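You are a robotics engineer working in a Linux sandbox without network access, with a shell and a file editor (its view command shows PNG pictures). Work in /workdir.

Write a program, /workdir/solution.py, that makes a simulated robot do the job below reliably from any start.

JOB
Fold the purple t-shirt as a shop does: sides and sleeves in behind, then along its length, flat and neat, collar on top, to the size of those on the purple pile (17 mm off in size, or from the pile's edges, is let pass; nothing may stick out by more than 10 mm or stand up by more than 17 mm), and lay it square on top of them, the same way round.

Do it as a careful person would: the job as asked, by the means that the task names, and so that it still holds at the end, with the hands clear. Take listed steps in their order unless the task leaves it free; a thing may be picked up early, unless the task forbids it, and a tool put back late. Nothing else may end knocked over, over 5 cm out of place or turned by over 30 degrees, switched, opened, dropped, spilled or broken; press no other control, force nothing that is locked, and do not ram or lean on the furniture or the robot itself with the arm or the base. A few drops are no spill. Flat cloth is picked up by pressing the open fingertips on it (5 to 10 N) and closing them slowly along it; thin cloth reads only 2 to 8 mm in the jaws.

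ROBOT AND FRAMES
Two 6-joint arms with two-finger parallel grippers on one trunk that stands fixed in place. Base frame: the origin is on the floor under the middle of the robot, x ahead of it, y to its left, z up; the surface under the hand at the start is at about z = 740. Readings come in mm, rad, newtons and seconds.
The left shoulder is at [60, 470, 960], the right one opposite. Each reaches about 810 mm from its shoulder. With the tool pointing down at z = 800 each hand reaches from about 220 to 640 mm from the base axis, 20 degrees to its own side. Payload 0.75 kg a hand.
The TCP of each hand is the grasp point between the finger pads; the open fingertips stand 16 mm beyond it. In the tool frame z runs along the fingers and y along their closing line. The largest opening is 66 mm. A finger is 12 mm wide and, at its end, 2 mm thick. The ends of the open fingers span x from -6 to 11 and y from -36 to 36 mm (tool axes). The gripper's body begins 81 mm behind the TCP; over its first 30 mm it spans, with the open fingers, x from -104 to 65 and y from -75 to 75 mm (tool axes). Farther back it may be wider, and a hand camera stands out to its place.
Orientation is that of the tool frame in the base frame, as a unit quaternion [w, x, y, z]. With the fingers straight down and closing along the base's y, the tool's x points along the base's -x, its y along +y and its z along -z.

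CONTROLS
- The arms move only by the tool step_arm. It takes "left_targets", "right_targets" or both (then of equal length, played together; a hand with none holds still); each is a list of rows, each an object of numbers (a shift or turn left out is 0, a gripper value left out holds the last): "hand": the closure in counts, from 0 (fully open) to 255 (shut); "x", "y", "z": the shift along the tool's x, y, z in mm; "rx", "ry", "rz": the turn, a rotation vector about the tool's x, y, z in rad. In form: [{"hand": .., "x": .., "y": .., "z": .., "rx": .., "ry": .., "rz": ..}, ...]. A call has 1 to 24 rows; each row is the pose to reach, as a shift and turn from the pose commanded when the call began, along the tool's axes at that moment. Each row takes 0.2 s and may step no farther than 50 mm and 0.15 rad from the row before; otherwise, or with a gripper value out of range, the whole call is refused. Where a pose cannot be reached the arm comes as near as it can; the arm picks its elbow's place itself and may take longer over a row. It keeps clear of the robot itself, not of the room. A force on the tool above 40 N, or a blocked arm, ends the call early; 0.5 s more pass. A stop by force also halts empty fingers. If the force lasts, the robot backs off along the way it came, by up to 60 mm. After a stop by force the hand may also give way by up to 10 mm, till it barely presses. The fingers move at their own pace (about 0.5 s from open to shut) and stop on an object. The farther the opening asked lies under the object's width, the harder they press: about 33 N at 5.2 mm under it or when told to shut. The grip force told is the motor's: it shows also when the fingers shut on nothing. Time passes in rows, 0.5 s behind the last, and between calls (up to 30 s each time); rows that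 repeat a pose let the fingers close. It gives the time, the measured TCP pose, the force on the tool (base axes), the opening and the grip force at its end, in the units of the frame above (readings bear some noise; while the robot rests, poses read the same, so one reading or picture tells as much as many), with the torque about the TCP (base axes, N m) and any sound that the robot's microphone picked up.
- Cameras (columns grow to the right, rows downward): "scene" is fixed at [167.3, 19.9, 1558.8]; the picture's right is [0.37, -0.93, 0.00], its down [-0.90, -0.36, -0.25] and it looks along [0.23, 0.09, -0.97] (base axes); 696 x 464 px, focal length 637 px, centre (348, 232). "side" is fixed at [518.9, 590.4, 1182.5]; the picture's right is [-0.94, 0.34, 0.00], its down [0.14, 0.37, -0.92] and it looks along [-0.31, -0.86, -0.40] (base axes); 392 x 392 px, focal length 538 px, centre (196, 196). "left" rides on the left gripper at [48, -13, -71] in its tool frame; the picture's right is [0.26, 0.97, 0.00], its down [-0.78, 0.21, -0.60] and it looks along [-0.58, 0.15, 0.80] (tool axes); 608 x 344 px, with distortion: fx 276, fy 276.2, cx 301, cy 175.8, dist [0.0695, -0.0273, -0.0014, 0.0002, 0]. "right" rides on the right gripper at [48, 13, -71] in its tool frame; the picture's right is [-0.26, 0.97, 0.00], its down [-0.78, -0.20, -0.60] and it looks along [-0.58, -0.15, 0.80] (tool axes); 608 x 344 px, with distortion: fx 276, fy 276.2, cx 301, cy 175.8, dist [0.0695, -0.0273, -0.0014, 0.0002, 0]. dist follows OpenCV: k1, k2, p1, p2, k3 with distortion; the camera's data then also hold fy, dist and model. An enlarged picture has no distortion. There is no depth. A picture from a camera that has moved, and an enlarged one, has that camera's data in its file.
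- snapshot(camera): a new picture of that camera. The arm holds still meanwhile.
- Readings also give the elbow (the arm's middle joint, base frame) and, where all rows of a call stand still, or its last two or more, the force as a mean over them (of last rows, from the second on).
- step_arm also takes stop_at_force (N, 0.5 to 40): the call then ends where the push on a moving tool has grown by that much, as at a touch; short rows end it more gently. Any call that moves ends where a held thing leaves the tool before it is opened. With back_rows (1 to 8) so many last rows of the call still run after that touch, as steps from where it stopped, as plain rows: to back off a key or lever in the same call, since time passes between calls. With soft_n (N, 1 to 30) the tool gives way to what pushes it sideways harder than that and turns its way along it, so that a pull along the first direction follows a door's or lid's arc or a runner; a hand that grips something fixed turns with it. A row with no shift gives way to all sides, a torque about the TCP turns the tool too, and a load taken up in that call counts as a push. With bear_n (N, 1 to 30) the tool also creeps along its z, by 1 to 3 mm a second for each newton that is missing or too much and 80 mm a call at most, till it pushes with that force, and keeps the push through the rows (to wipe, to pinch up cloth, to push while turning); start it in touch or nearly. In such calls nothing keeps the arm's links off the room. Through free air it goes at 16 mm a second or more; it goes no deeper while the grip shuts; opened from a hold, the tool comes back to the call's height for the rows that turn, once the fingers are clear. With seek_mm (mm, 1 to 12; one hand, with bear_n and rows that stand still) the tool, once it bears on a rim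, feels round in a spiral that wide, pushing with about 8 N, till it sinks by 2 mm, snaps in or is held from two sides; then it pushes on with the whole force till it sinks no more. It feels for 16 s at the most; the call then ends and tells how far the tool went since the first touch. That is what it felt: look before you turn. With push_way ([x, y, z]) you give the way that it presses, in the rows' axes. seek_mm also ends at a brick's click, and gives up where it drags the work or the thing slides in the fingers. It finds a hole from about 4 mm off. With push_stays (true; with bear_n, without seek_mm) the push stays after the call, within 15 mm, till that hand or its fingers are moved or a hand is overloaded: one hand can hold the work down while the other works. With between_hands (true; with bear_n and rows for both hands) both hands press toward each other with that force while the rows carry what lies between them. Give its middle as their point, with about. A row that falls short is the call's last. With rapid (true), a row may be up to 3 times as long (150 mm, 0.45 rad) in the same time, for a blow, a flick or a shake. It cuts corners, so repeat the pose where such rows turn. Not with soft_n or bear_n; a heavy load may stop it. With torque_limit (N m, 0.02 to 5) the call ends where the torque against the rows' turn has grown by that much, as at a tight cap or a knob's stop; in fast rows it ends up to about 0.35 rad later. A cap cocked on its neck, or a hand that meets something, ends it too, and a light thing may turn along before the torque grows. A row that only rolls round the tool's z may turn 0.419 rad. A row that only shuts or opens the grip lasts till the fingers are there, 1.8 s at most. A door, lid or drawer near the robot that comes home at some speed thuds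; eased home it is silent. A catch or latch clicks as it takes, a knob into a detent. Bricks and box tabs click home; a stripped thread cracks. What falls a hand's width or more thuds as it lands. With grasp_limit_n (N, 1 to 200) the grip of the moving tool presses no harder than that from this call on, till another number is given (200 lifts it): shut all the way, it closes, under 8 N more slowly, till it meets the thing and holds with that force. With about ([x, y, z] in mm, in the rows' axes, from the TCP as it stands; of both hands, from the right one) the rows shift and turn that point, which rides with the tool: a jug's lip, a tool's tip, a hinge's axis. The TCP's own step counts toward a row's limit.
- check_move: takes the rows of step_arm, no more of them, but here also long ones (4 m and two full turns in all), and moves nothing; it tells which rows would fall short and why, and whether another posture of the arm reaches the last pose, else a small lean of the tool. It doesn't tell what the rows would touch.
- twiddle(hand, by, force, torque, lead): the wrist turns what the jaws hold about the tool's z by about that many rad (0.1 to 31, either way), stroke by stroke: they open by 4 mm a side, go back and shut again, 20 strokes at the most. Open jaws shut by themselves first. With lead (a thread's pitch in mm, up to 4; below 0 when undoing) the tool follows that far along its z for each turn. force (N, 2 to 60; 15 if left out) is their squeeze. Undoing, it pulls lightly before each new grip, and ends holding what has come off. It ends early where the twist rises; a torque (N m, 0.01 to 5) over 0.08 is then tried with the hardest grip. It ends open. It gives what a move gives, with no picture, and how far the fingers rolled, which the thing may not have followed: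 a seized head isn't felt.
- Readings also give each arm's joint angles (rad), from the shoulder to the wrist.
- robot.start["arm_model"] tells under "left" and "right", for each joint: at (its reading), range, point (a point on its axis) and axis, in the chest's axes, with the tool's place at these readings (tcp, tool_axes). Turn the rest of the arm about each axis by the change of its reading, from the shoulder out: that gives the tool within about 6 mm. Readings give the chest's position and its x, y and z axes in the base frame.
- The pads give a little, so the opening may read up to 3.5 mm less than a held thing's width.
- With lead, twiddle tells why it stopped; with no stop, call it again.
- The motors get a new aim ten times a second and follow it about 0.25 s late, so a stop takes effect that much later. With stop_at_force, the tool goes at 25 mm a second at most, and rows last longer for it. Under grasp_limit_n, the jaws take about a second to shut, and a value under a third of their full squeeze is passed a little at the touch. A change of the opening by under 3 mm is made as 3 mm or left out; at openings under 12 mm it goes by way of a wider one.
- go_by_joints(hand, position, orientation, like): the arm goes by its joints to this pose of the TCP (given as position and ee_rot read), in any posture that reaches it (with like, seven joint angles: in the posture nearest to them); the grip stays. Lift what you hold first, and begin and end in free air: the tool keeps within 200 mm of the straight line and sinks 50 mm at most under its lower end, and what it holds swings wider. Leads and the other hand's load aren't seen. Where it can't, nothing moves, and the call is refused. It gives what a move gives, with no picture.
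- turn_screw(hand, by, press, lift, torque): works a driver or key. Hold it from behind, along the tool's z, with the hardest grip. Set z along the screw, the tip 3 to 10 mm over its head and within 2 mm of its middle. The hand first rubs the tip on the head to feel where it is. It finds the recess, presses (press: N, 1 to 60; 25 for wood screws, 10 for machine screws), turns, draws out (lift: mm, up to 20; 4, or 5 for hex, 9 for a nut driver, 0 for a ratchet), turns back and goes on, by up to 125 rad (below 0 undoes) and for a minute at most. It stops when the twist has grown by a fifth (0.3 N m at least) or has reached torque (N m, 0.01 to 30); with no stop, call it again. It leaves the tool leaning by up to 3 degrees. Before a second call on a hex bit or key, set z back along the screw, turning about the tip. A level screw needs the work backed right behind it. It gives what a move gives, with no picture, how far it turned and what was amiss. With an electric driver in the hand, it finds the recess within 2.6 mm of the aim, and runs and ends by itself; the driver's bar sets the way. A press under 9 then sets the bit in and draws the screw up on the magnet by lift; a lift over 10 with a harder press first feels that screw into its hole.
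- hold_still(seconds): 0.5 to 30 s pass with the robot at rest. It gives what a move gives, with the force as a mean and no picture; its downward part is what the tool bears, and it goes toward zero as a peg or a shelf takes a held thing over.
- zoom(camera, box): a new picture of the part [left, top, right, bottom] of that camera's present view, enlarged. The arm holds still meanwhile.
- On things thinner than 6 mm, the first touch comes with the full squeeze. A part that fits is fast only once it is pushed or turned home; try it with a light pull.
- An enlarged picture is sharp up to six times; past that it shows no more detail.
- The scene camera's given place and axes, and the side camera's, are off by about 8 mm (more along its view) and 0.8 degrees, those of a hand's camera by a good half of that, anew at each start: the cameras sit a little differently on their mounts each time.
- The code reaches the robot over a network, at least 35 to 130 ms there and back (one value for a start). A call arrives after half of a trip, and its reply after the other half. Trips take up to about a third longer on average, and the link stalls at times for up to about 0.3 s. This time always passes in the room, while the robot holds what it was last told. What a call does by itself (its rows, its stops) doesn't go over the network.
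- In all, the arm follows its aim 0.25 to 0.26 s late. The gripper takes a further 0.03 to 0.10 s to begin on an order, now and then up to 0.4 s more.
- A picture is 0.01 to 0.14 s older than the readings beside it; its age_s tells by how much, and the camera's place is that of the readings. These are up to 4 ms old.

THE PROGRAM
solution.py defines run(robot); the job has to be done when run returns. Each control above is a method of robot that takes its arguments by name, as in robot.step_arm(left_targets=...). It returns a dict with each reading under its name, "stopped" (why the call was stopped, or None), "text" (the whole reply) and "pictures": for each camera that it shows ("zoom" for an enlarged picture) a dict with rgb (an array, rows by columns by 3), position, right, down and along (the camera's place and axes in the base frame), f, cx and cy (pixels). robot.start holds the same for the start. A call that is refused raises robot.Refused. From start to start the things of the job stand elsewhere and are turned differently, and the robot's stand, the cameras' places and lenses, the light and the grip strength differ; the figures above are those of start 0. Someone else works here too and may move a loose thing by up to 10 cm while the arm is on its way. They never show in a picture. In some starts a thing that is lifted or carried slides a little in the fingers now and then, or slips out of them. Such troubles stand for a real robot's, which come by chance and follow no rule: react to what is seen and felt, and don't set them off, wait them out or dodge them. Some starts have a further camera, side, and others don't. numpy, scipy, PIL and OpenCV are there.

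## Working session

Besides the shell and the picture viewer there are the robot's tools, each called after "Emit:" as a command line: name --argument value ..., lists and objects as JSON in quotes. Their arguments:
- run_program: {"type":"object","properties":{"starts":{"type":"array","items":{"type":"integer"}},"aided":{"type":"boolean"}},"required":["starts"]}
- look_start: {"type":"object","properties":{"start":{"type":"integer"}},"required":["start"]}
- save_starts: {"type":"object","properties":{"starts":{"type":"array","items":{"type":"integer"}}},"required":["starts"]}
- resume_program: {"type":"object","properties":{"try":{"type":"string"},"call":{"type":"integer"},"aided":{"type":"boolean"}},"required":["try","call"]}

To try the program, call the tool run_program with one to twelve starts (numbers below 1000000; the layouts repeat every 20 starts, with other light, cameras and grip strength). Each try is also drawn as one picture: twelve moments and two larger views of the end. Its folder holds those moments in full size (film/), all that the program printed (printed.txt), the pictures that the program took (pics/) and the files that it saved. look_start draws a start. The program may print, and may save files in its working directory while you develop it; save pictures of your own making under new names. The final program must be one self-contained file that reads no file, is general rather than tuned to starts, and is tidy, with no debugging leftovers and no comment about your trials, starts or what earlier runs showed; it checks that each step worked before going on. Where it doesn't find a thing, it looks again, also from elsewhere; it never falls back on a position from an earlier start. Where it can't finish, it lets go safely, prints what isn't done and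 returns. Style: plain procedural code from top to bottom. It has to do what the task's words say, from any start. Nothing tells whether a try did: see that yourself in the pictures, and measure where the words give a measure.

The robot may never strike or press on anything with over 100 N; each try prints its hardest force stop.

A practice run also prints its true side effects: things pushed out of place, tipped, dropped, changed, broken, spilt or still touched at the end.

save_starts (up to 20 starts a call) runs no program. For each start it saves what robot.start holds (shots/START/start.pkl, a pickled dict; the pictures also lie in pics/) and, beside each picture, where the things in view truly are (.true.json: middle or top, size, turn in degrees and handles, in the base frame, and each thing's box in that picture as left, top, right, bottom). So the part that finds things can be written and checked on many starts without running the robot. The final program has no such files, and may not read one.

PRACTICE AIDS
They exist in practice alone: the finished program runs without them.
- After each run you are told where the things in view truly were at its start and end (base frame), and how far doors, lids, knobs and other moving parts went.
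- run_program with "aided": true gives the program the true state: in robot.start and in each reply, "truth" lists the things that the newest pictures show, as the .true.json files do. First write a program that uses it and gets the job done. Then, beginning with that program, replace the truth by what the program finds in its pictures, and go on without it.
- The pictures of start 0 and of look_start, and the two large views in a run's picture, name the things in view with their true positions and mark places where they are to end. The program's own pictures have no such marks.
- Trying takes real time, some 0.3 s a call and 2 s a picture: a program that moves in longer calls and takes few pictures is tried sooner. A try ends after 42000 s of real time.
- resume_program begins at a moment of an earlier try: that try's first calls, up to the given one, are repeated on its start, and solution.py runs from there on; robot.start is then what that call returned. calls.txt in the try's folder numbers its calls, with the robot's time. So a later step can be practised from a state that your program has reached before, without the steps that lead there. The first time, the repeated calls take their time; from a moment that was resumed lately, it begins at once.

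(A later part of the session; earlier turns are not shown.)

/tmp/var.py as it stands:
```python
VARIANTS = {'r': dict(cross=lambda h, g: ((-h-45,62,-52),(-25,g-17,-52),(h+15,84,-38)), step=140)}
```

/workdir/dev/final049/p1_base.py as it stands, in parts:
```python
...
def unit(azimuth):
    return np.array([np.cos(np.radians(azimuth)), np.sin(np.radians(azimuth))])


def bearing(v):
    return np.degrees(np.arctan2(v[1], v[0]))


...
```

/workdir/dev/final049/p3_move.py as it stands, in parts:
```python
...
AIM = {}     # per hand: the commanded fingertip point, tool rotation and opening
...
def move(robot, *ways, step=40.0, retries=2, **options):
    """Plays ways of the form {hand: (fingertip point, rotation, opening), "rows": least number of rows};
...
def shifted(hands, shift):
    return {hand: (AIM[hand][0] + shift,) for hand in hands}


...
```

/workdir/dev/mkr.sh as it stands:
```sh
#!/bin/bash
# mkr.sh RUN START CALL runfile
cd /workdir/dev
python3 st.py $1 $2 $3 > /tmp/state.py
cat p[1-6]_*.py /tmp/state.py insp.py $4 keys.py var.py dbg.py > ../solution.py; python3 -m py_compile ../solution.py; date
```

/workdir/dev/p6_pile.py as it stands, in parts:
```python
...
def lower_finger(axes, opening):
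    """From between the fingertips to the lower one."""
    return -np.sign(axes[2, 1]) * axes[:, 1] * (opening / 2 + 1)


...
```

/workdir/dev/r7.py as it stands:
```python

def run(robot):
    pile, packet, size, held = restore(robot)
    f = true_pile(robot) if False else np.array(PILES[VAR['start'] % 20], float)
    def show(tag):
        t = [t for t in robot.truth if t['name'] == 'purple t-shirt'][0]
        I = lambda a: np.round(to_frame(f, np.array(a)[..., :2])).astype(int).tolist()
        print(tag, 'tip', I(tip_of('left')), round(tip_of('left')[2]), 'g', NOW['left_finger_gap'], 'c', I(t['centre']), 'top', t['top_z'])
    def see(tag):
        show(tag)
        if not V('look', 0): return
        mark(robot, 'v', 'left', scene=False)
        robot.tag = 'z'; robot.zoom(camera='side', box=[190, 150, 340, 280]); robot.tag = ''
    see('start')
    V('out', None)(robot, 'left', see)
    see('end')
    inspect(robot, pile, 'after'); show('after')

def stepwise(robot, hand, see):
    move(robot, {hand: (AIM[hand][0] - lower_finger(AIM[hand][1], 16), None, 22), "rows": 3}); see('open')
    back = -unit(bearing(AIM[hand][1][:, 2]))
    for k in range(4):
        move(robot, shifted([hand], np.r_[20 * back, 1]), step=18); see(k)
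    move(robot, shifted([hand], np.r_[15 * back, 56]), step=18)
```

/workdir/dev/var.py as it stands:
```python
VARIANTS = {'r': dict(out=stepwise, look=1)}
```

```bash
cd /workdir/dev; cat p1_base.py p3_move.py p7_run.py; cat hx.py
```

```text
"""Folds the purple t-shirt as a shop does and lays it on the purple pile.

The shirt lies back up. Both hands fold its sides in and its hem to the collar; then one hand scoops it up
and turns it over onto the pile. Lengths are in mm and angles in degrees, in the base frame unless a frame is named.
"""
import cv2
import numpy as np
from scipy.optimize import least_squares
from scipy.spatial import cKDTree
from scipy.spatial.transform import Rotation as Rot

HANDS = ("left", "right")
SHOULDER = {"left": np.array([60.0, 470, 960]), "right": np.array([60.0, -470, 960])}
SIGN = {"left": 1, "right": -1}
TABLE = 741.0
TIP = 16.0      # the fingertips stand this far beyond the TCP
WRIST = 216.0   # the wrist joint lies this far behind the fingertips

# Half outline of the shirt in its own frame: x from the hem to the collar, y from its middle.
HALF_SHIRT = np.array([(0, 166.5), (264, 166.5), (249, 204.5), (338, 260.5), (346, 252), (396, 172),
                       (439, 66), (450.5, 53), (440.5, 37.5), (434, 10), (434, 0)], float)
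SHIRT = np.vstack([HALF_SHIRT, (HALF_SHIRT[::-1] * [1, -1])[1:]])
HEM_CORNER, SLEEVE_CORNER = HALF_SHIRT[0], HALF_SHIRT[3]
SHOULDER_X, COLLAR_X = 429.0, 448.0
PURPLE = np.array([114.0, 86, 142])


class Failed(Exception):
    """A step that could not be done."""


# ---------------------------------------------------------------- plane geometry

def unit(azimuth):
    return np.array([np.cos(np.radians(azimuth)), np.sin(np.radians(azimuth))])


def bearing(v):
    return np.degrees(np.arctan2(v[1], v[0]))


def to_base(frame, points):
    """Points of a plane frame (x, y, degrees) in the base frame."""
    return np.asarray(points, float) @ np.array([unit(frame[2]), unit(frame[2] + 90)]) + frame[:2]


def to_frame(frame, points):
    return (np.asarray(points, float) - frame[:2]) @ np.array([unit(frame[2]), unit(frame[2] + 90)]).T


def outline_distance(points, polygon):
    """Signed distance of each point from the nearest side of a closed polygon."""
    sides = np.roll(polygon, -1, 0) - polygon
    rel = points[:, None] - polygon
    along = np.clip((rel * sides).sum(-1) / (sides * sides).sum(-1), 0, 1)
    rel = rel - along[..., None] * sides
    dist = np.linalg.norm(rel, axis=-1)
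    i, k = np.arange(len(points)), dist.argmin(1)
    return dist[i, k] * np.sign(sides[k, 0] * rel[i, k, 1] - sides[k, 1] * rel[i, k, 0])


def fit_line(u, v, slope_weight=30.0):
    """Robust line v(u) as polynomial coefficients; a short stretch is taken as nearly level."""
    middle = np.median(u)
    keep = slice(None, None, max(1, len(u) // 80))
    fit = least_squares(lambda c: np.r_[c[0] * (u[keep] - middle) + c[1] - v[keep], slope_weight * c[0]],
                        [0, np.median(v)], loss="soft_l1", f_scale=1.5, x_scale=[0.01, 1]).x
    return np.array([fit[0], fit[1] - fit[0] * middle])



# ---------------------------------------------------------------- moving the arms

AIM = {}     # per hand: the commanded fingertip point, tool rotation and opening
NOW = {}     # the latest readings
MOUNT = {}   # per hand: its camera's place in the tool frame
SCENE = {}   # the scene camera's calibrated place and axes


class Slipped(Failed):
    """The cloth left the jaws."""


def tool_pose(hand):
    """Measured fingertip point and tool rotation."""
    axes = Rot.from_quat(np.roll(NOW[hand + "_ee_rot"], -1)).as_matrix()
    return np.array(NOW[hand + "_position"], float) + TIP * axes[:, 2], axes


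def tip_of(hand):
    return tool_pose(hand)[0]


def facing(closing=90.0, tilt=0.0, toward=0.0, roll=0.0, side=1):
    """Tool rotation: jaws closing along an azimuth, fingers leaning by tilt toward an azimuth, then
    rolled about their own axis (degrees). With side -1 it is the mirror image in the base's x-z plane."""
    upright = Rot.from_euler("z", closing - 90, degrees=True).as_matrix() @ np.diag([-1.0, 1, -1])
    lean = Rot.from_rotvec(np.r_[unit(toward - 90), 0] * np.radians(tilt)).as_matrix()
    mirror = np.diag([1.0, side, 1])
    return mirror @ lean @ upright @ Rot.from_euler("z", roll, degrees=True).as_matrix() @ mirror


def blend(a, b, share):
    return a @ Rot.from_rotvec(Rot.from_matrix(a.T @ b).as_rotvec() * share).as_matrix()


def stretch(hand, tip, axes):
    """Distance of the wrist from the shoulder."""
    return np.linalg.norm(np.array(tip, float) - WRIST * axes[:, 2] - SHOULDER[hand])


def leaning(hand, tip, closing, toward, least=0, side=1, limit=571):
    """The rotation with the least tilt toward the azimuth that reaches the point in comfort."""
    for tilt in range(least, 50):
        axes = facing(closing, tilt, toward, side=side)
        if stretch(hand, tip, axes) < limit:
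            break
    return axes


def give(hand, point):
    """Millimetres by which the soft arm yields to one newton there."""
    return (np.linalg.norm(np.array(point[:2]) - SHOULDER[hand][:2]) / 560) ** 2 / 0.9


def plan_rows(ways, step, turn_step):
    """Rows of poses from the commanded ones through the ways, for the hands named in them."""
    last = {hand: AIM[hand] for hand in HANDS if any(hand in way for way in ways)}
    rows = []
    for way in ways:
        goal, count = {}, way.get("rows", 1)
        for hand, pose in last.items():
            asked = list(way.get(hand, ())) + [None] * 3
            goal[hand] = [old if new is None else new for old, new in zip(pose, asked)]
            goal[hand][0] = np.array(goal[hand][0], float)
            turn = Rot.from_matrix(pose[1].T @ goal[hand][1]).magnitude()
            count = max(count, np.linalg.norm(goal[hand][0] - pose[0]) / step, turn / turn_step)
        count = int(np.ceil(count))
        for share in np.arange(1, count + 1) / count:
            rows.append({hand: [pose[0] + share * (goal[hand][0] - pose[0]),
                                blend(pose[1], goal[hand][1], share), goal[hand][2]] for hand, pose in last.items()})
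        last = goal
    return rows


def as_target(hand, pose):
    tip, axes, _ = AIM[hand]
    shift = axes.T @ ((pose[0] - TIP * pose[1][:, 2]) - (tip - TIP * axes[:, 2]))
    turn = Rot.from_matrix(axes.T @ pose[1]).as_rotvec()
    return dict(zip(("x", "y", "z", "rx", "ry", "rz"), map(float, np.r_[shift, turn])),
                hand=int(round(255 * (1 - pose[2] / 66))))


def nearest_row(rows):
    def distance(row):
        return sum(np.linalg.norm(pose[0] - tip_of(hand))
                   + 100 * Rot.from_matrix(pose[1].T @ tool_pose(hand)[1]).magnitude() for hand, pose in row.items())
    return int(np.argmin([distance(row) for row in rows]))


def move(robot, *ways, step=40.0, retries=2, **options):
    """Plays ways of the form {hand: (fingertip point, rotation, opening), "rows": least number of rows};
    what is left out or None stays as it is. Returns whether a touch ended it, where one was asked for."""
    turn_step = 0.44 if options.get("rapid") else 0.13
    rows = plan_rows(ways, step, turn_step)
    while rows:
        part, rows = rows[:24], rows[24:]
        reply = robot.step_arm(**{hand + "_targets": [as_target(hand, row[hand]) for row in part]
                                  for hand in part[0]}, **options)
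        NOW.update(reply)
        if not reply["stopped"]:
            short = "out of reach" in reply["text"]
            AIM.update(part[nearest_row(part)] if short else part[-1])
            trace(part)  #D
            if short and max(np.linalg.norm(pose[0] - AIM[hand][0]) for hand, pose in part[-1].items()) > 25:
                raise Failed("a pose was out of reach")
            continue
        reached = nearest_row(part)
        if "as was asked" in reply["stopped"]:
            for hand, pose in part[reached].items():
                line = part[-1][hand][0] - AIM[hand][0]
                AIM[hand] = [pose[0] + line * (line @ (tip_of(hand) - pose[0])) / max(line @ line, 1), *pose[1:]]
            trace(part)  #D
            return True
        for hand, pose in part[reached].items():
            AIM[hand] = [*tool_pose(hand), pose[2]]
        trace(part)  #D
        if "left the tool" in reply["stopped"] and not any(holds(hand) for hand in part[0]):
            raise Slipped("the cloth slipped out of the fingers")
        if retries == 0:
            raise Failed("an arm was stopped: " + reply["stopped"])
        retries -= 1
        rows = plan_rows(part[min(reached + 1, len(part) - 1):] + rows, step, turn_step)
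    return False


def shifted(hands, shift):
    return {hand: (AIM[hand][0] + shift,) for hand in hands}


def make_up(robot, goals, weights=(1, 1, 0), tolerance=2.5):
    """Makes up for what the soft arms lack to the fingertip points."""
    lack = {hand: np.clip((goal - tip_of(hand)) * weights, -18, 18) for hand, goal in goals.items()}
    if max(np.linalg.norm(v) for v in lack.values()) > tolerance:
        move(robot, {hand: (AIM[hand][0] + v,) for hand, v in lack.items()}, step=15)


def withdraw(robot, hands=HANDS):
    """Takes the hands up and aside, out of the scene camera's view of the shirt."""
    ways = [{}, {}]
    for hand in hands:
        rest = np.array([280, 310 * SIGN[hand], 950.0])
        tip = AIM[hand][0]
        ways[0][hand] = (np.r_[tip[:2] + 0.2 * (rest - tip)[:2], max(tip[2], 840)],)
        ways[1][hand] = (rest, facing(), 66)
    move(robot, *ways)


def stand_aside(robot, attempt):
    """Takes empty hands to another place, in case they hide something from the scene camera."""
    if all(AIM[hand][2] > 0 for hand in HANDS):
        move(robot, {hand: ([340, (400 + 60 * attempt) * SIGN[hand], 1000], facing()) for hand in HANDS})


def holds(hand):
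    return AIM[hand][2] == 0 and NOW[hand + "_finger_gap"] > 0.7


def put_down(robot):
    """Lowers what the hands hold, opens them and takes them clear."""
    for hand in filter(holds, HANDS):
        tip = tip_of(hand)
        if tip[2] > 800:
            move(robot, {hand: ([max(tip[0], 250), *tip[1:]],)})
            move(robot, {hand: ([*AIM[hand][0][:2], 800],)}, step=10, stop_at_force=15)
    move(robot, {**{hand: (AIM[hand][0] + [0, 0, 10], None, max(AIM[hand][2], 30)) for hand in HANDS}, "rows": 3})
    withdraw(robot)


def with_retries(robot, step, *arguments):
    """Does a step. Where the cloth is missed or slips, the hands let go and begin it anew, with a new look."""
    for _ in range(2):
        try:
            return step(robot, *arguments)
        except Slipped as trouble:
            print(f"Trying again: {trouble}.")
            put_down(robot)
    return step(robot, *arguments)


# ---------------------------------------------------------------- looking

def picture(robot, camera):
    """A new picture, with the camera's place and axes as far as they are calibrated."""
    pic = dict(robot.snapshot(camera=camera)["pictures"][camera])
    u, _, v = np.linalg.svd(np.array([pic["right"], pic["down"], pic["along"]], float).T)
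    pic.update(place=np.array(pic["position"], float), axes=u @ v)
    if camera == "scene":
        pic.update(SCENE)
    elif camera in MOUNT:
        tip, axes = tool_pose(camera)
        pic["place"] = tip + axes @ (MOUNT[camera] - [0, 0, TIP])
    return pic


def scene_edges(robot, z):
    return edge_points(picture(robot, "scene"), z)


def calibrate_scene(pic, frame):
    """Finds the scene camera's height and lean from the outline of the flat shirt. Returns the shirt's frame."""
    def camera(step):
        return dict(place=pic["place"] + [0, 0, step[0]],
                    axes=Rot.from_rotvec([*step[1:3], 0], degrees=True).as_matrix() @ pic["axes"])

    def misfit(step):
        points = to_frame(frame + step[3:], on_plane({**pic, **camera(step)}, pixels, TABLE + 1))
        return np.r_[outline_distance(points, SHIRT) + 0.8, step[:3] * [0.15, 2, 2]]

    pixels = edge_pixels(pic)
    pixels = pixels[np.abs(outline_distance(to_frame(frame, on_plane(pic, pixels, TABLE + 1)), SHIRT)) < 10]
    pixels = pixels[::max(1, len(pixels) // 300)]
    step = least_squares(misfit, np.zeros(6), loss="soft_l1").x
    SCENE.update(camera(step))
    log("scene", step)  #D
    return frame + step[3:]


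def fingertip_corners(shade, hand):
    """Pixels of the four inner corners of the open fingertips, which are darker and greyer than all behind them."""
    shade = shade[:, ::SIGN[hand]]
    corners = []
    for (x0, x1, y0, y1), directions in (((130, 260, 50, 170), ((1, -1), (1, 0.27))),
                                         ((340, 470, 100, 230), ((-0.15, -1), (-1, -0.17)))):
        window = cv2.resize(np.ascontiguousarray(shade[y0:y1, x0:x1]), None, fx=4, fy=4, interpolation=cv2.INTER_CUBIC)
        dark = (window <= np.mean(np.percentile(window, [8, 75]))).astype(np.uint8)
        _, labels, stats, _ = cv2.connectedComponentsWithStats(cv2.morphologyEx(dark, cv2.MORPH_OPEN, np.ones((5, 5))))
        finger = np.argwhere(labels == (1 + stats[1:, 4].argmax() if len(stats) > 1 else 0))[:, ::-1]
        for direction in directions:
            reach = finger @ direction / np.hypot(*direction)
            corners.append([x0, y0] + (finger[reach > reach.max() - 1.5].mean(0) - 1.5) / 4)
    corners = np.array(corners)
    if hand == "right":
        corners[:, 0] = shade.shape[1] - 1 - corners[:, 0]
    return corners


def calibrate_mount(hand, pics):
    """Finds the hand camera's place on its gripper from where it sees the open fingertips (last picture: now)."""
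    axes = tool_pose(hand)[1].T @ pics[-1]["axes"]
    tips = np.array([[5.8, -33.1, TIP], [-3.8, -32.9, TIP], [5.8, 33.1, TIP], [-3.8, 32.9, TIP]]) * [1, SIGN[hand], 1]
    nominal = np.array([48, -13 * SIGN[hand], -71.0])
    shades = [shade_of(pic) for pic in pics]
    best, MOUNT[hand] = 4.0, nominal
    for shade in shades + [np.max(shades, 0), np.median(shades, 0)]:
        seen = fingertip_corners(shade, hand)
        fit = least_squares(lambda place: (project(pics[-1], tips, place, axes) - seen).ravel(), nominal)
        if np.abs(fit.fun).max() < best and np.linalg.norm(fit.x - nominal) < 20:
            best, MOUNT[hand] = np.abs(fit.fun).max(), fit.x
    log("mount", hand, MOUNT[hand], best)  #D


def shirt_outline(creases):
    """Outline of the shirt with the sides folded at the creases {side: line |y|(x)}."""
    halves = []
    for side in (1, -1):
        half = HALF_SHIRT
        if side in creases:
            hem, shoulder = np.polyval(creases[side], [0, SHOULDER_X])
            shoulder_x = np.interp(shoulder, HALF_SHIRT[7:2:-1, 1], HALF_SHIRT[7:2:-1, 0])
            half = np.vstack([(0, hem), (shoulder_x, shoulder), HALF_SHIRT[7:]])
        halves.append(half * [1, side])
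    return np.vstack([halves[0], halves[1][-2::-1]])


def locate_shirt(robot, creases, guess=None, part=None):
    """Frame of the shirt (the middle of its hem and the direction of its collar) and the edge points seen.
    The guess gives way where the outline fits clearly better elsewhere."""
    outline = shirt_outline(creases)
    for attempt in range(3):
        pic = picture(robot, "scene")
        points = edge_points(pic, TABLE + 2)
        frame, most = None, 0
        for start in (guess, search_shape(pic, outline, TABLE + 2, range(-40, 41, 4))):
            fit = None if start is None else fit_shape(points, outline, start, part)
            count = 0 if fit is None else np.sum(np.abs(outline_distance(to_frame(fit, points), outline)) < 10)
            if count > 1.3 * most:
                log("better", start, fit, count, most) if most else 0  #D
                frame, most = fit, count
        if frame is not None:
            log("shirt", frame)  #D
            return frame, points
        stand_aside(robot, attempt)
    raise Failed("the shirt was not found")


def shirt_corners(points, frame, side):
    """Corners of the hem and of the sleeve on that side, and whether each is wholly in view;
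    one that is not is taken to be where the frame puts it."""
    corners, in_view = [], []
    for corner, direction in ((HEM_CORNER, 135), (SLEEVE_CORNER, 75)):
        expected, direction = to_base(frame, corner * [1, side]), frame[2] + side * direction
        seen = corner_near(points, expected, direction, 40)
        around = np.zeros((1, 2)) if seen is None else points[np.linalg.norm(points - seen, axis=1) < 24] - seen
        flanks = around @ unit(direction + 90)
        in_view.append(min(-flanks.min(), flanks.max()) > 9)
        corners.append(seen if in_view[-1] else expected)
    log("view", in_view)  #D
    return corners, in_view


def sleeve_corner_in(points, frame, side):
    """That sleeve's corner among the edge points, told from the pile's edges by its shape; None if it is not seen."""
    corner = SLEEVE_CORNER * [1, side]
    local = 3 * np.unique(np.round(to_frame(frame, points) / 3), axis=0)
    local = local[np.linalg.norm(local - corner, axis=1) < 120]
    if len(local) < 20:
        return None
    shifts = np.moveaxis(np.mgrid[-45:46:3, -45:46:3], 0, 2).reshape(-1, 2)
    shift = max(shifts, key=lambda s: np.sum(np.abs(outline_distance(local - s, SHIRT)) < 3))
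    return corner_near(points, to_base(frame, corner + shift), frame[2] + 75 * side, 20)


def look_at_sleeves(robot, frame):
    """Per hand: where it sees the corner of the sleeve on its side from close by, or None."""
    pics = {hand: [robot.start["pictures"][hand], picture(robot, hand)] for hand in HANDS}
    for height in (850, 785):
        way = {}
        for hand, side in SIGN.items():
            tip = np.r_[to_base(frame, SLEEVE_CORNER * [1, side]) - [12, 8 * side], height]
            way[hand] = (tip, leaning(hand, tip, 90, -20, side=side))
        move(robot, way)
        for hand in HANDS:
            pics[hand].append(picture(robot, hand))
    for hand in HANDS:
        calibrate_mount(hand, pics[hand])
    return {hand: sleeve_corner_in(edge_points(picture(robot, hand)), frame, side) for hand, side in SIGN.items()}


def survey(robot):
    """Finds the shirt and ties the scene camera to the hands. Returns the shirt's frame."""
    withdraw(robot)
    for _ in range(3):
        SCENE.clear()
        frame, _ = locate_shirt(robot, {})
        frame = calibrate_scene(picture(robot, "scene"), frame)
        found = look_at_sleeves(robot, frame)
        withdraw(robot)
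        moved = np.linalg.norm(locate_shirt(robot, {}, frame)[0][:2] - frame[:2])
        if moved < 8 and all(corner is not None for corner in found.values()):
            break
    else:
        raise Failed("the hands did not find the sleeves")
    expected = to_base(frame, SLEEVE_CORNER * [[1, 1], [1, -1]])
    turn = np.clip(bearing(found["left"] - found["right"]) - bearing(expected[0] - expected[1]), -3, 3)
    tie = np.r_[sum(found.values()) / 2 - to_base([0, 0, turn], expected.mean(0)), turn]
    SCENE.update(place=np.r_[to_base(tie, SCENE["place"][:2]), SCENE["place"][2]],
                 axes=Rot.from_euler("z", turn, degrees=True).as_matrix() @ SCENE["axes"])
    log("survey", *found.values(), to_base(tie, frame[:2]), frame[2] + turn, moved)  #D
    return np.r_[to_base(tie, frame[:2]), frame[2] + turn]


# ---------------------------------------------------------------- the job

def run(robot):
    NOW.update(robot.start)
    MODEL.update(robot.start["arm_model"])
    for hand in HANDS:
        AIM[hand] = [*tool_pose(hand), 66]
    to_do = ["folding the sides in", "folding the shirt along its length", "laying it square on the pile"]
    try:
        frame = survey(robot)
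        pile, size, side = find_pile(robot)

        # The pile's rounded edges make its shirts look smaller than they are. The hem is folded a little narrower
        # than the shoulders, and toward the side that will be gripped, so that it stays hidden behind them.
        length, width = size + [9, 4]
        taper = 19 / SHOULDER_X
        wanted = np.array([taper, width / 2 - taper * (SHOULDER_X - 70)])
        creases = {}
        frame, creases[-1] = with_retries(robot, fold_side, frame, creases, -1, wanted)
        frame, creases[1] = with_retries(robot, fold_side, frame, creases, 1, 2 * wanted - creases[-1])
        to_do.pop(0)

        packet = with_retries(robot, fold_length, frame, creases, length, 4 * side)
        packet, made = locate_packet(robot, packet, length)
        press_crease(robot, packet, made)
        to_do.pop(0)

        pile, side, reach = pile_again(robot, pile, side)
        with_retries(robot, turn_onto_pile, packet, length, pile, side)
        inspect(robot, pile, "before")  #D
        pat_down(robot, pile, side)
        inspect(robot, pile, "after")  #D
        check_pile(robot, pile, side, reach)
        print("The shirt lies folded on the pile.")
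    except (Failed, robot.Refused) as trouble:
        log("FAILED", traceback.format_exc())  #D
        print(f"Not done: {', '.join(to_do)} ({trouble}).")
        try:
            put_down(robot)
        except (Failed, robot.Refused):
            print("The hands could not be taken clear.")
from look import *
import re,glob,os
for f in ('p1_base.py','p2_vis.py','p3_move.py','p6_look.py','p6_pile.py'): exec(''.join(l for l in open(f) if not l.rstrip().endswith('#D')))
rows=[]; ims=[]
for run in (39,48,55):
  for d in sorted(glob.glob(f'../runs/{run:03d}_start*')):
    s=int(d.split('start')[1]); txt=open(d+'/out.txt').read(); L=load(run,s)
    g=lambda k:[[float(x) for x in re.findall(r'-?\d+\.?\d*|nan',l)] for l in txt.split('\n') if l.startswith(k)]
    if not pics(L,'scooped','scene'): continue
    pk=g('packet')[-1]; packet=np.array(pk[:3]); size=np.array(pk[3:5]); held=np.array(g('held')[-1][:2]); err=g('error')[-1]
    i=[k for k,x in enumerate(L) if x[0]=='scooped'][-1]; pic=pics(L,'scooped','scene')[-1]
    r=[x[1] for x in L[:i] if 'left_position' in x[1]][-1]; NOW.update(r)
    tip=tip_of('left'); z=tip[2]+TABLE+1-err[4]+5
    inward=bearing(tool_pose('left')[1][:,2])
    seen=fingertip_in(pic,np.r_[tip[:2]-err[:2],z],inward,36)
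    pts=edge_points(pic,TABLE+8)
    fold=end_of(pts,packet,(-150,-90),(0,65),50); col=collar_of(pts,packet,size[0]/2); far=side_line(pts,packet,-1,(-85,70))
    p0=pics(L,'locate_packet','scene')[-1]; q=edge_points(p0,TABLE+8)
    fold0=end_of(q,packet,(-150,-90),(0,65),50); far0=side_line(q,packet,-1,(-85,70))
    T=[t for x in L[::-1] for t in x[1].get('truth',[])]
    p=[t for t in T if t['name'].startswith('folded') and t['centre'][2]>760][0]; c=np.r_[p['centre'][:2],p['yaw']+90]
    t=[t for t in T if t['name']=='purple t-shirt'][0]; C=to_frame(c,np.array(t['corners'])[:,:2]); cc=to_frame(c,t['centre'][:2])
    xs=np.sort(C[:,0]); cre=xs[:2].mean(); ys=np.sort(C[:,1])
    if seen is None: print(s,'unseen'); continue
    h=to_frame(packet,seen); hx=h[0]-(fold-fold0); hy=h[1]+np.polyval(far,0)-np.polyval(far0,0)
    pe=to_frame(c,g('pile')[-1][:2])
    rows.append([s,held[0],hx,held[1],hy,cc[0],cc[1],cre+size[0]/2,xs.mean(),ys.mean(),pe[0],pe[1],np.degrees(far[0]-far0[0]),size[0]])
    print(s,'held',held.round(0),'seen',np.round([hx,hy]),'shift',np.round([fold-fold0,np.polyval(far,0)-np.polyval(far0,0)]),'c',cc.round(0),'corners mid',np.round([xs.mean(),ys.mean()]),'crease',round(cre),'pile err',pe.round(0),'L',size[0])
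pickle.dump(np.array(rows),open('/tmp/hx.pkl','wb'))
```

```bash
cd /workdir/dev; cat >> r7.py <<'EOF'

def wide(robot, hand, see, opening=46):
    move(robot, {hand: (AIM[hand][0] - lower_finger(AIM[hand][1], opening - 6), None, opening), "rows": 4}); see('open')
    back = -unit(bearing(AIM[hand][1][:, 2]))
    move(robot, shifted([hand], np.r_[80 * back, 4]), shifted([hand], np.r_[95 * back, 60]), step=18)
EOF
echo "VARIANTS = {'r': dict(out=wide, look=1)}" > var.py; ./mkr.sh 55 417 122 r7.py; cat vz.py
```

```text
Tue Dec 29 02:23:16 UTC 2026
from look import *
import sys
L=load(int(sys.argv[1]),int(sys.argv[2])); ims=[]
Z=[r['pictures']['zoom'] for t,r,c in L if t=='z']; Vv=pics(L,'v','left')
for k in map(int,sys.argv[3].split(',')):
    ims.append(lab(bright(bgr(Z[k])),k)); ims.append(cv2.resize(bright(bgr(Vv[k]))[:,100:500],None,fx=1.2,fy=1.2))
mont(ims,'../pics/m.png',450,4)
```

Emit:
resume_program --try "055_start417" --call 122 --aided true

```text
start 417: the program ran to its end; ended at 163 s after 12 calls; force stops 0; side effects: none; picture: runs/057_start417/film.png
truly, at the start (base frame, mm): purple t-shirt middle [431.0, 20.0, 742.0], its own corners (two of the hem, then the upper outer ends) [[200.0, -147.0, 742.0], [200.0, 186.0, 742.0], [546.0, 272.0, 743.0], [546.0, -232.0, 743.0]], the middle of its top edge [634.0, 20.0, 742.0], 100% lying open; folded purple t-shirt middle [306.0, 505.0, 771.0], turned -95.0 degrees; folded purple t-shirt middle [316.0, 492.0, 750.0], turned -97.0 degrees
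truly, at the end (base frame, mm): purple t-shirt middle [293.0, 497.0, 795.0], its own corners (two of the hem, then the upper outer ends) [[408.0, 547.0, 789.0], [379.0, 474.0, 793.0], [346.0, 546.0, 791.0], [320.0, 459.0, 800.0]], the middle of its top edge [400.0, 483.0, 785.0], 27% lying open; folded purple t-shirt middle [307.0, 505.0, 771.0], turned -95.0 degrees; folded purple t-shirt middle [316.0, 492.0, 750.0], turned -97.0 degrees; confetti tube middle [570.0, -474.0, 845.0], turned -95.0 degrees; confetti tube middle [575.0, -557.0, 845.0], turned -88.0 degrees
start tip [11, -50] 801 g 8.3 c [-12, -5] top 843.0
open tip [10, -42] 813 g 46.5 c [-11, -7] top 834.0
end tip [-8, -129] 875 g 46.3 c [-12, -9] top 822.0
after tip [-38, -15] 1036 g 66.0 c [-12, -9] top 822.0
```

```bash
cd /workdir/dev; cat p6_look.py; cat p2_vis.py
```

```text
# ---------------------------------------------------------------- finding the pile

PILE_TOP = 782.0
PILE_EDGE = 774.0   # height of the rounded edges of the pile's top shirt
MODEL = {}          # per hand: the arm's model
OFFSETS = {}        # per hand: how far its joints and its camera's mount are turned from their readings


def posture(hand, angles):
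    """The joints' axes (directions and points), the fingertip point and the tool rotation at these joint readings."""
    model = MODEL[hand]
    turn, shift, lines = np.array(NOW["chest axes"], float).T, np.array(NOW["chest position"], float), []
    for axis, point, at, angle in zip(model["axis"], model["point"], model["at"], angles):
        axis, point = turn @ axis / max(np.linalg.norm(axis), 1e-9), turn @ point + shift
        lines.append((axis, point))
        step = Rot.from_rotvec(axis * (angle - at)).as_matrix()
        turn, shift = step @ turn, point + step @ (shift - point)
    axes = turn @ np.array(model["tool_axes"]).T
    directions, points = np.moveaxis(lines, 0, 1)
    tip = turn @ model["tcp"] + shift + TIP * axes[:, 2]
    return dict(tip=tip, tool=axes, turns=directions, shifts=np.cross(directions, tip - points))


def aim_for(hand, tip, axes):
    """The pose to command so that the fingers truly come to this one."""
    angles = np.array(NOW[hand + "_joint angles"], float)
    for _ in range(15):
        arm = posture(hand, angles)
        miss = np.r_[tip - arm["tip"], WRIST * Rot.from_matrix(axes @ arm["tool"].T).as_rotvec()]
        effect = np.c_[arm["shifts"], WRIST * arm["turns"]]
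        step = np.linalg.solve(effect @ effect.T + 400 * np.eye(7), effect @ miss)
        angles += step / max(1, np.abs(step).max() / 0.35)
    offsets = OFFSETS[hand][:7]
    return tip - offsets @ arm["shifts"], Rot.from_rotvec(-offsets @ arm["turns"]).as_matrix() @ axes


def corrected(pic, offsets):
    """The hand camera's picture with the place and axes that follow from the offsets."""
    turn = Rot.from_rotvec(offsets[:7] @ pic["turns"] + pic["axes"] @ offsets[7:]).as_matrix()
    place = pic["tip"] + offsets[:7] @ pic["shifts"] + turn @ (pic["place"] - pic["tip"])
    return {**pic, "place": place, "axes": turn @ pic["axes"]}


def finger_mask(pic, hand):
    """Mask of the open fingers, with a margin, in a picture of their hand's camera."""
    mask = np.zeros(pic["rgb"].shape[:2], np.uint8)
    finger = np.array([(x, y, z) for z, xs, ys in ((TIP + 1, (-5, 7), (32, 36)), (-42, (-22, 18), (32, 54)))
                       for x in xs for y in ys])
    for side in (1, -1):
        corners = project(pic, finger * [1, side, 1], MOUNT[hand], pic["tool"].T @ pic["axes"])
        cv2.fillConvexPoly(mask, cv2.convexHull(corners.astype(np.int32)), 1)
    return cv2.dilate(mask, np.ones((7, 7)))


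def pile_in(pic, side):
    """The largest patch of cloth on that side that has the size of a folded shirt:
    the pixels of its outline and print, and its rough frame. None if there is none."""
    purple, wood = colour_masks(pic, darkest=18)
    wood[pic["fingers"] > 0] = 0
    _, labels, stats, _ = cv2.connectedComponentsWithStats(purple)
    for label in 1 + np.argsort(-stats[1:, 4])[:4]:
        contours = cv2.findContours((labels == label).astype(np.uint8), cv2.RETR_LIST, cv2.CHAIN_APPROX_NONE)[0]
        px = np.vstack(contours).reshape(-1, 2)
        middle, size, turn = cv2.minAreaRect(on_plane(pic, px, PILE_EDGE).astype(np.float32))
        if side * middle[1] > 250 and 130 < min(size) and max(size) < 300:
            return on_table_border(px, wood, 3), np.r_[middle, (turn + 45) % 90 - 45]
    return None


def measure_packet(points, frame, length=None):
    """Frame (middle and direction of the collar) and size of a folded shirt from its edge points; None if unseen.
    Where its length is given, the collar need not be in view."""
    for _ in range(2):
        seen = middle_line(points, frame, (-85, 70))
        if seen is None:
            return None
        frame, half = seen
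        fold, collar = end_of(points, frame, (-150, -95), (0, 65), 35), collar_of(points, frame, 112)
        if fold is None or (collar is None and length is None):
            return None
        collar = fold + length if collar is None else collar
        middle = (fold + collar) / 2
        frame = np.r_[to_base(frame, [middle, 0]), frame[2]]
    return frame, np.array([collar - fold, 2 * np.polyval(half, middle)])


def look_at(robot, place, side, toward=180, tilt=25, height=320):
    """A picture from the hand on that side, taken from nearly straight above the place."""
    hand = HANDS[side < 0]
    axes = facing(toward - 105, tilt, toward, side=side)
    sight = axes @ [-0.49, 0.125 * side, 0.87]
    lead = sight[:2] / -sight[2] * height
    lead *= min(1, 75 / np.linalg.norm(lead))
    tip = np.r_[place[:2] - lead, PILE_TOP + height] - axes @ (MOUNT[hand] - [0, 0, TIP])
    move(robot, {hand: (tip, axes, 66)})
    pic = {**picture(robot, hand), **posture(hand, NOW[hand + "_joint angles"])}
    return {**pic, "fingers": finger_mask(pic, hand)}


def fit_offsets(pics, piles):
    """The offsets with which the pictures, taken in unlike postures, agree on the pile."""
    spread = np.radians([0.01, 0.6, 0.01, 0.6, 2.5, 2.5, 2.5, 0.4, 0.4, 0.4])
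    box = np.array([(-100, -85), (-100, 85), (100, 85), (100, -85)])
    boxes = [project(pic, np.c_[to_base(frame, box), [PILE_EDGE] * 4], pic["place"], pic["axes"])
             for pic, (_, frame) in zip(pics, piles)]

    def roughly(x):
        places = np.array([on_plane(corrected(pic, x * spread), px, PILE_EDGE) for pic, px in zip(pics, boxes)])
        return np.r_[(places - places.mean(0)).ravel() / 4, x]

    def finely(x):
        first, *others = [on_plane(corrected(pic, x * spread), px, PILE_EDGE + 2) for pic, (px, _) in zip(pics, piles)]
        apart = cKDTree(first).query(np.vstack([points[::max(1, len(points) // 150)] for points in others]))[0]
        return np.r_[apart * 100 / np.sqrt(first.var(0).sum()), 3 * x]

    x = least_squares(roughly, np.zeros(10), loss="soft_l1").x
    for scale in (5, 2):
        x = least_squares(finely, x, bounds=(-6, 6), loss="cauchy", f_scale=scale, max_nfev=25).x
    log("fit", np.degrees(x * spread), np.median(finely(x)[:-10]))  #D
    return x * spread


def measure_pile(pic, side):
    """Frame and size of the pile in a picture from above; None if it is not wholly seen."""
    pic = corrected(pic, OFFSETS[HANDS[side < 0]])
    seen = pile_in(pic, side)
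    return seen and measure_packet(on_plane(pic, seen[0], PILE_EDGE), seen[1])


def find_pile(robot):
    """Looks for the pile on both sides of the shirt, then from several postures, which also tells how far
    that hand truly is from its readings. Returns the pile's frame, its shirts' size and its side."""
    for side, x, y in ((1, 370, 455), (1, 440, 340), (1, 370, 600), (-1, 310, 400)):
        hand = HANDS[side < 0]
        pics = [look_at(robot, np.array([x, side * y]), side, tilt=22, height=365)]
        seen = pile_in(pics[0], side)
        if seen is not None:
            rough = seen[1]
            across = 90 + side * rough[2]
            for view in ((180, 25, 320), (180, 30, 250), (across, 30, 290), (across, 58, 290), (across, 58, 230)):
                pics.append(look_at(robot, rough, side, *view))
            pics = [pic for pic in pics[1:] + pics[:1] if pile_in(pic, side)]
            OFFSETS[hand] = fit_offsets(pics, [pile_in(pic, side) for pic in pics])
            found = measure_pile(pics[0], side) if len(pics) > 3 else None
            if found:
                log("pile", *found, len(pics))  #D
                withdraw(robot, [hand])
                return *found, side
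        withdraw(robot, [hand])
    raise Failed("the pile was not found")


def pile_reach(pic, pile, side, z):
    """How far from the pile's middle its cloth reaches at that height, to each of the four sides; None if unseen."""
    pic = corrected(pic, OFFSETS[HANDS[side < 0]])
    seen = pile_in(pic, side)
    if seen is None or len(seen[0]) < 20:
        return None
    points = to_frame(pile, on_plane(pic, seen[0], z))
    return np.percentile(np.c_[points, -points], 98, axis=0)


def pile_again(robot, pile, side):
    """The pile's frame, side and reach now; if it is not where it was, it is looked for anew."""
    for _ in range(3):
        pic = look_at(robot, pile, side)
        found = measure_pile(pic, side)
        log("again", *(found or []))  #D
        if found and np.abs(found[0] - pile).max() < 7:
            withdraw(robot)
            return pile, side, pile_reach(pic, pile, side, PILE_EDGE)
        pile, _, side = find_pile(robot)
    raise Failed("the pile could not be placed")


# ---------------------------------------------------------------- pictures

def lens(pic):
    matrix = np.array([[pic["f"], 0, pic["cx"]], [0, pic.get("fy", pic["f"]), pic["cy"]], [0, 0, 1.0]])
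    return matrix, np.array(pic.get("dist", np.zeros(5)), float)


def project(pic, points, place, axes):
    local = (np.array(points, float).reshape(-1, 3) - place) @ axes
    return cv2.projectPoints(local, np.zeros(3), np.zeros(3), *lens(pic))[0].reshape(-1, 2)


def on_plane(pic, pixels, z):
    """Where the pixels' rays meet the level plane at height z (x, y)."""
    if len(pixels) == 0:
        return np.zeros((0, 2))
    flat = cv2.undistortPoints(np.array(pixels, float).reshape(-1, 1, 2), *lens(pic)).reshape(-1, 2)
    rays, place = np.c_[flat, np.ones(len(flat))] @ pic["axes"].T, pic["place"]
    return place[:2] + rays[:, :2] * ((z - place[2]) / np.minimum(rays[:, 2], -1e-3))[:, None]


def colour_masks(pic, darkest=40):
    """Masks of the purple cloth and of the wooden top. The cloth's colour tells the picture's colour cast."""
    rgb = cv2.GaussianBlur(pic["rgb"], (0, 0), 0.8).astype(np.float32) + 4
    r, g, b = np.moveaxis(rgb, 2, 0)
    purple = (np.log(b / g) > 0.17) & (r > g) & (b > 45)
    if purple.sum() > 500:
        cast = np.median(rgb[purple], 0) / PURPLE
        r, g, b = np.moveaxis(rgb * cast.mean() / cast, 2, 0)
    wood = (np.log(r / b) > np.where(r > 70, 0.15, 0.3)) & (np.log(g / b) > np.where(r > 110, 0.02, 0.08))
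    wood &= r > darkest
    return cv2.morphologyEx(purple.astype(np.uint8), cv2.MORPH_OPEN, np.ones((3, 3))), wood.astype(np.uint8)


def on_table_border(px, wood, shadow):
    """Those pixels that border on the table, or on a shadow so many pixels wide, and not on the picture's rim."""
    inside = np.all((px > 2) & (px < np.array(wood.shape[::-1]) - 3), axis=1)
    return px[inside & (cv2.dilate(wood, np.ones((2 * shadow + 1,) * 2))[px[:, 1], px[:, 0]] > 0)]


def edge_pixels(pic):
    """Pixels of the cloth's outline; where an arm hides it, they are left out."""
    purple, wood = colour_masks(pic)
    contours = cv2.findContours(purple, cv2.RETR_EXTERNAL, cv2.CHAIN_APPROX_NONE)[0]
    contours = [c.reshape(-1, 2) for c in contours if cv2.contourArea(c) > 150]
    return on_table_border(np.vstack(contours), wood, 3) if contours else np.zeros((0, 2))


def edge_points(pic, z=TABLE + 1):
    return on_plane(pic, edge_pixels(pic), z)


def top_map(pic, z, cell=5.0):
    """Grid over the table: +1 cloth, -1 wood, 0 unseen. Index (i, j) lies at origin + cell * (i, j)."""
    origin = np.array([-100.0, -600.0])
    total = np.zeros((int(1100 / cell), int(1500 / cell)), np.float32)
    purple, wood = colour_masks(pic)
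    pixels = np.argwhere(np.ones_like(purple))[:, ::-1]
    index = np.round((on_plane(pic, pixels, z) - origin) / cell).astype(int)
    ok = np.all((index >= 0) & (index < total.shape), axis=1)
    np.add.at(total, tuple(index[ok].T), (purple.astype(np.float32) - wood).ravel()[ok])
    return np.sign(total), origin, cell


def search_shape(pic, polygon, z, turns, around=None):
    """Coarse frame (x, y, degrees) in which the polygon covers most cloth and least wood, anywhere or near a place."""
    grid, origin, cell = top_map(pic, z)
    if around is not None:
        grid[np.linalg.norm(origin + cell * np.moveaxis(np.indices(grid.shape), 0, 2) - around, axis=2) > 260] = -1
    grid[grid < 0] = -2
    best = (-np.inf, None)
    for turn in turns:
        corners = to_base([0, 0, turn], polygon) / cell
        low = np.floor(corners.min(0))
        stamp = np.zeros(np.ceil(corners.max(0) - low).astype(int) + 1, np.float32)
        cv2.fillPoly(stamp, [np.round(corners - low).astype(np.int32)[:, ::-1]], 1.0)
        score = cv2.matchTemplate(grid, stamp, cv2.TM_CCORR) / stamp.sum()
        at = np.unravel_index(score.argmax(), score.shape)
        if score[at] > best[0]:
            best = (score[at], np.r_[origin + cell * (at - low), turn])
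    return best[1]


def fit_shape(points, polygon, frame, part=None, gates=(40, 18, 8)):
    """Refines the frame so that the polygon lies on the edge points (those in the given part of it).
    Returns the frame, or None where too little of the outline is seen."""
    guess = frame = np.array(frame, float)
    for gate in gates:
        local = to_frame(frame, points)
        near = np.abs(outline_distance(local, polygon)) < gate if len(points) else np.zeros(0, bool)
        if part is not None:
            near &= part(local)
        if near.sum() < 60:
            return None
        used = points[near][::max(1, near.sum() // 200)]
        frame = frame + least_squares(
            lambda step: np.r_[outline_distance(to_frame(frame + step, used), polygon), 0.05 * (frame + step - guess)],
            np.zeros(3), loss="soft_l1", f_scale=2.0).x
    return frame


def corner_near(points, expected, direction, radius=45):
    """The edge point farthest along the azimuth near the expected corner; None if there is no edge."""
    points = points[np.linalg.norm(points - expected, axis=1) < radius]
    if len(points) < 10:
        return None
    reach = points @ unit(direction)
    log("corner", points[reach > reach.max() - 2].mean(0) - expected)  #D
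    return points[reach > reach.max() - 2].mean(0)


def side_line(points, frame, side, span, band=(55, 135)):
    """Line |y|(x), in the frame, of the edge on that side (+1 left, -1 right) within span; None if unseen."""
    x, y = (to_frame(frame, points) * [1, side]).T
    near = (x > span[0]) & (x < span[1]) & (y > band[0]) & (y < band[1])
    return fit_line(x[near], y[near]) if near.sum() >= 25 else None


def middle_line(points, frame, span):
    """The frame moved onto the middle between the two side edges, and the half width as a line; None if unseen."""
    for band in ((55, 135), (70, 118)):
        left, right = (side_line(points, frame, side, span, band) for side in (1, -1))
        if left is None or right is None:
            return None
        slope, offset = (left - right) / 2
        frame = np.r_[to_base(frame, [0, offset]), frame[2] + np.degrees(slope)]
    return frame, (left + right) / 2


def end_of(points, frame, span, across, percentile=50):
    """Place along the frame's x of the edge within span, judged where |y| is within across; None if unseen."""
    x, y = to_frame(frame, points).T
    near = (x > span[0]) & (x < span[1]) & (np.abs(y) >= across[0]) & (np.abs(y) < across[1])
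    return np.percentile(x[near], percentile) if near.sum() >= 12 else None


def collar_of(points, frame, expected, slack=35):
    """Place along the frame's x of the collar's tips, from as much of the neck and the shoulders as is seen."""
    x, y = to_frame(frame, points).T
    tips = x + COLLAR_X - np.interp(np.abs(y), HALF_SHIRT[:4:-1, 1], HALF_SHIRT[:4:-1, 0])
    near = (np.abs(y) < 78) & (np.abs(tips - expected) < slack)
    return np.median(tips[near]) if near.sum() >= 12 else None


def shade_of(pic):
    """A measure that is low on the grippers, which are darker and greyer than the cloth and the wood."""
    rgb = cv2.GaussianBlur(pic["rgb"], (0, 0), 0.8).astype(np.float32)
    return 2 * np.ptp(rgb, axis=2) + rgb.max(2)


def fingertip_in(pic, expected, pointing, radius=48):
    """Where the picture shows the tip of a finger that points along the azimuth; None if there is none.
    It is looked for around the expected point, at that height."""
    frame = np.r_[expected[:2], pointing]
    local = np.moveaxis(np.indices((2 * radius, 2 * radius)), 0, 2).reshape(-1, 2) - radius
    pixels = project(pic, np.c_[to_base(frame, local), np.full(len(local), expected[2])], pic["place"], pic["axes"])
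    pixels = pixels.reshape(2 * radius, 2 * radius, 2).astype(np.float32)
    window = cv2.remap(shade_of(pic), pixels, None, cv2.INTER_LINEAR)
    finger, ground = np.percentile(window[:radius // 2], 12), np.percentile(window[-radius // 2:], 30)
    dark = cv2.morphologyEx((window < 0.55 * finger + 0.45 * ground).astype(np.uint8), cv2.MORPH_OPEN, np.ones((4, 4)))
    count, labels, stats, _ = cv2.connectedComponentsWithStats(dark)
    if count < 2 or finger > 0.75 * ground:
        return None
    points = np.argwhere(labels == 1 + stats[1:, 4].argmax()) - radius
    end = points[:, 0].max()
    return to_base(frame, [end, points[points[:, 0] > end - 12, 1].mean()]) if end < radius - 3 else None
```

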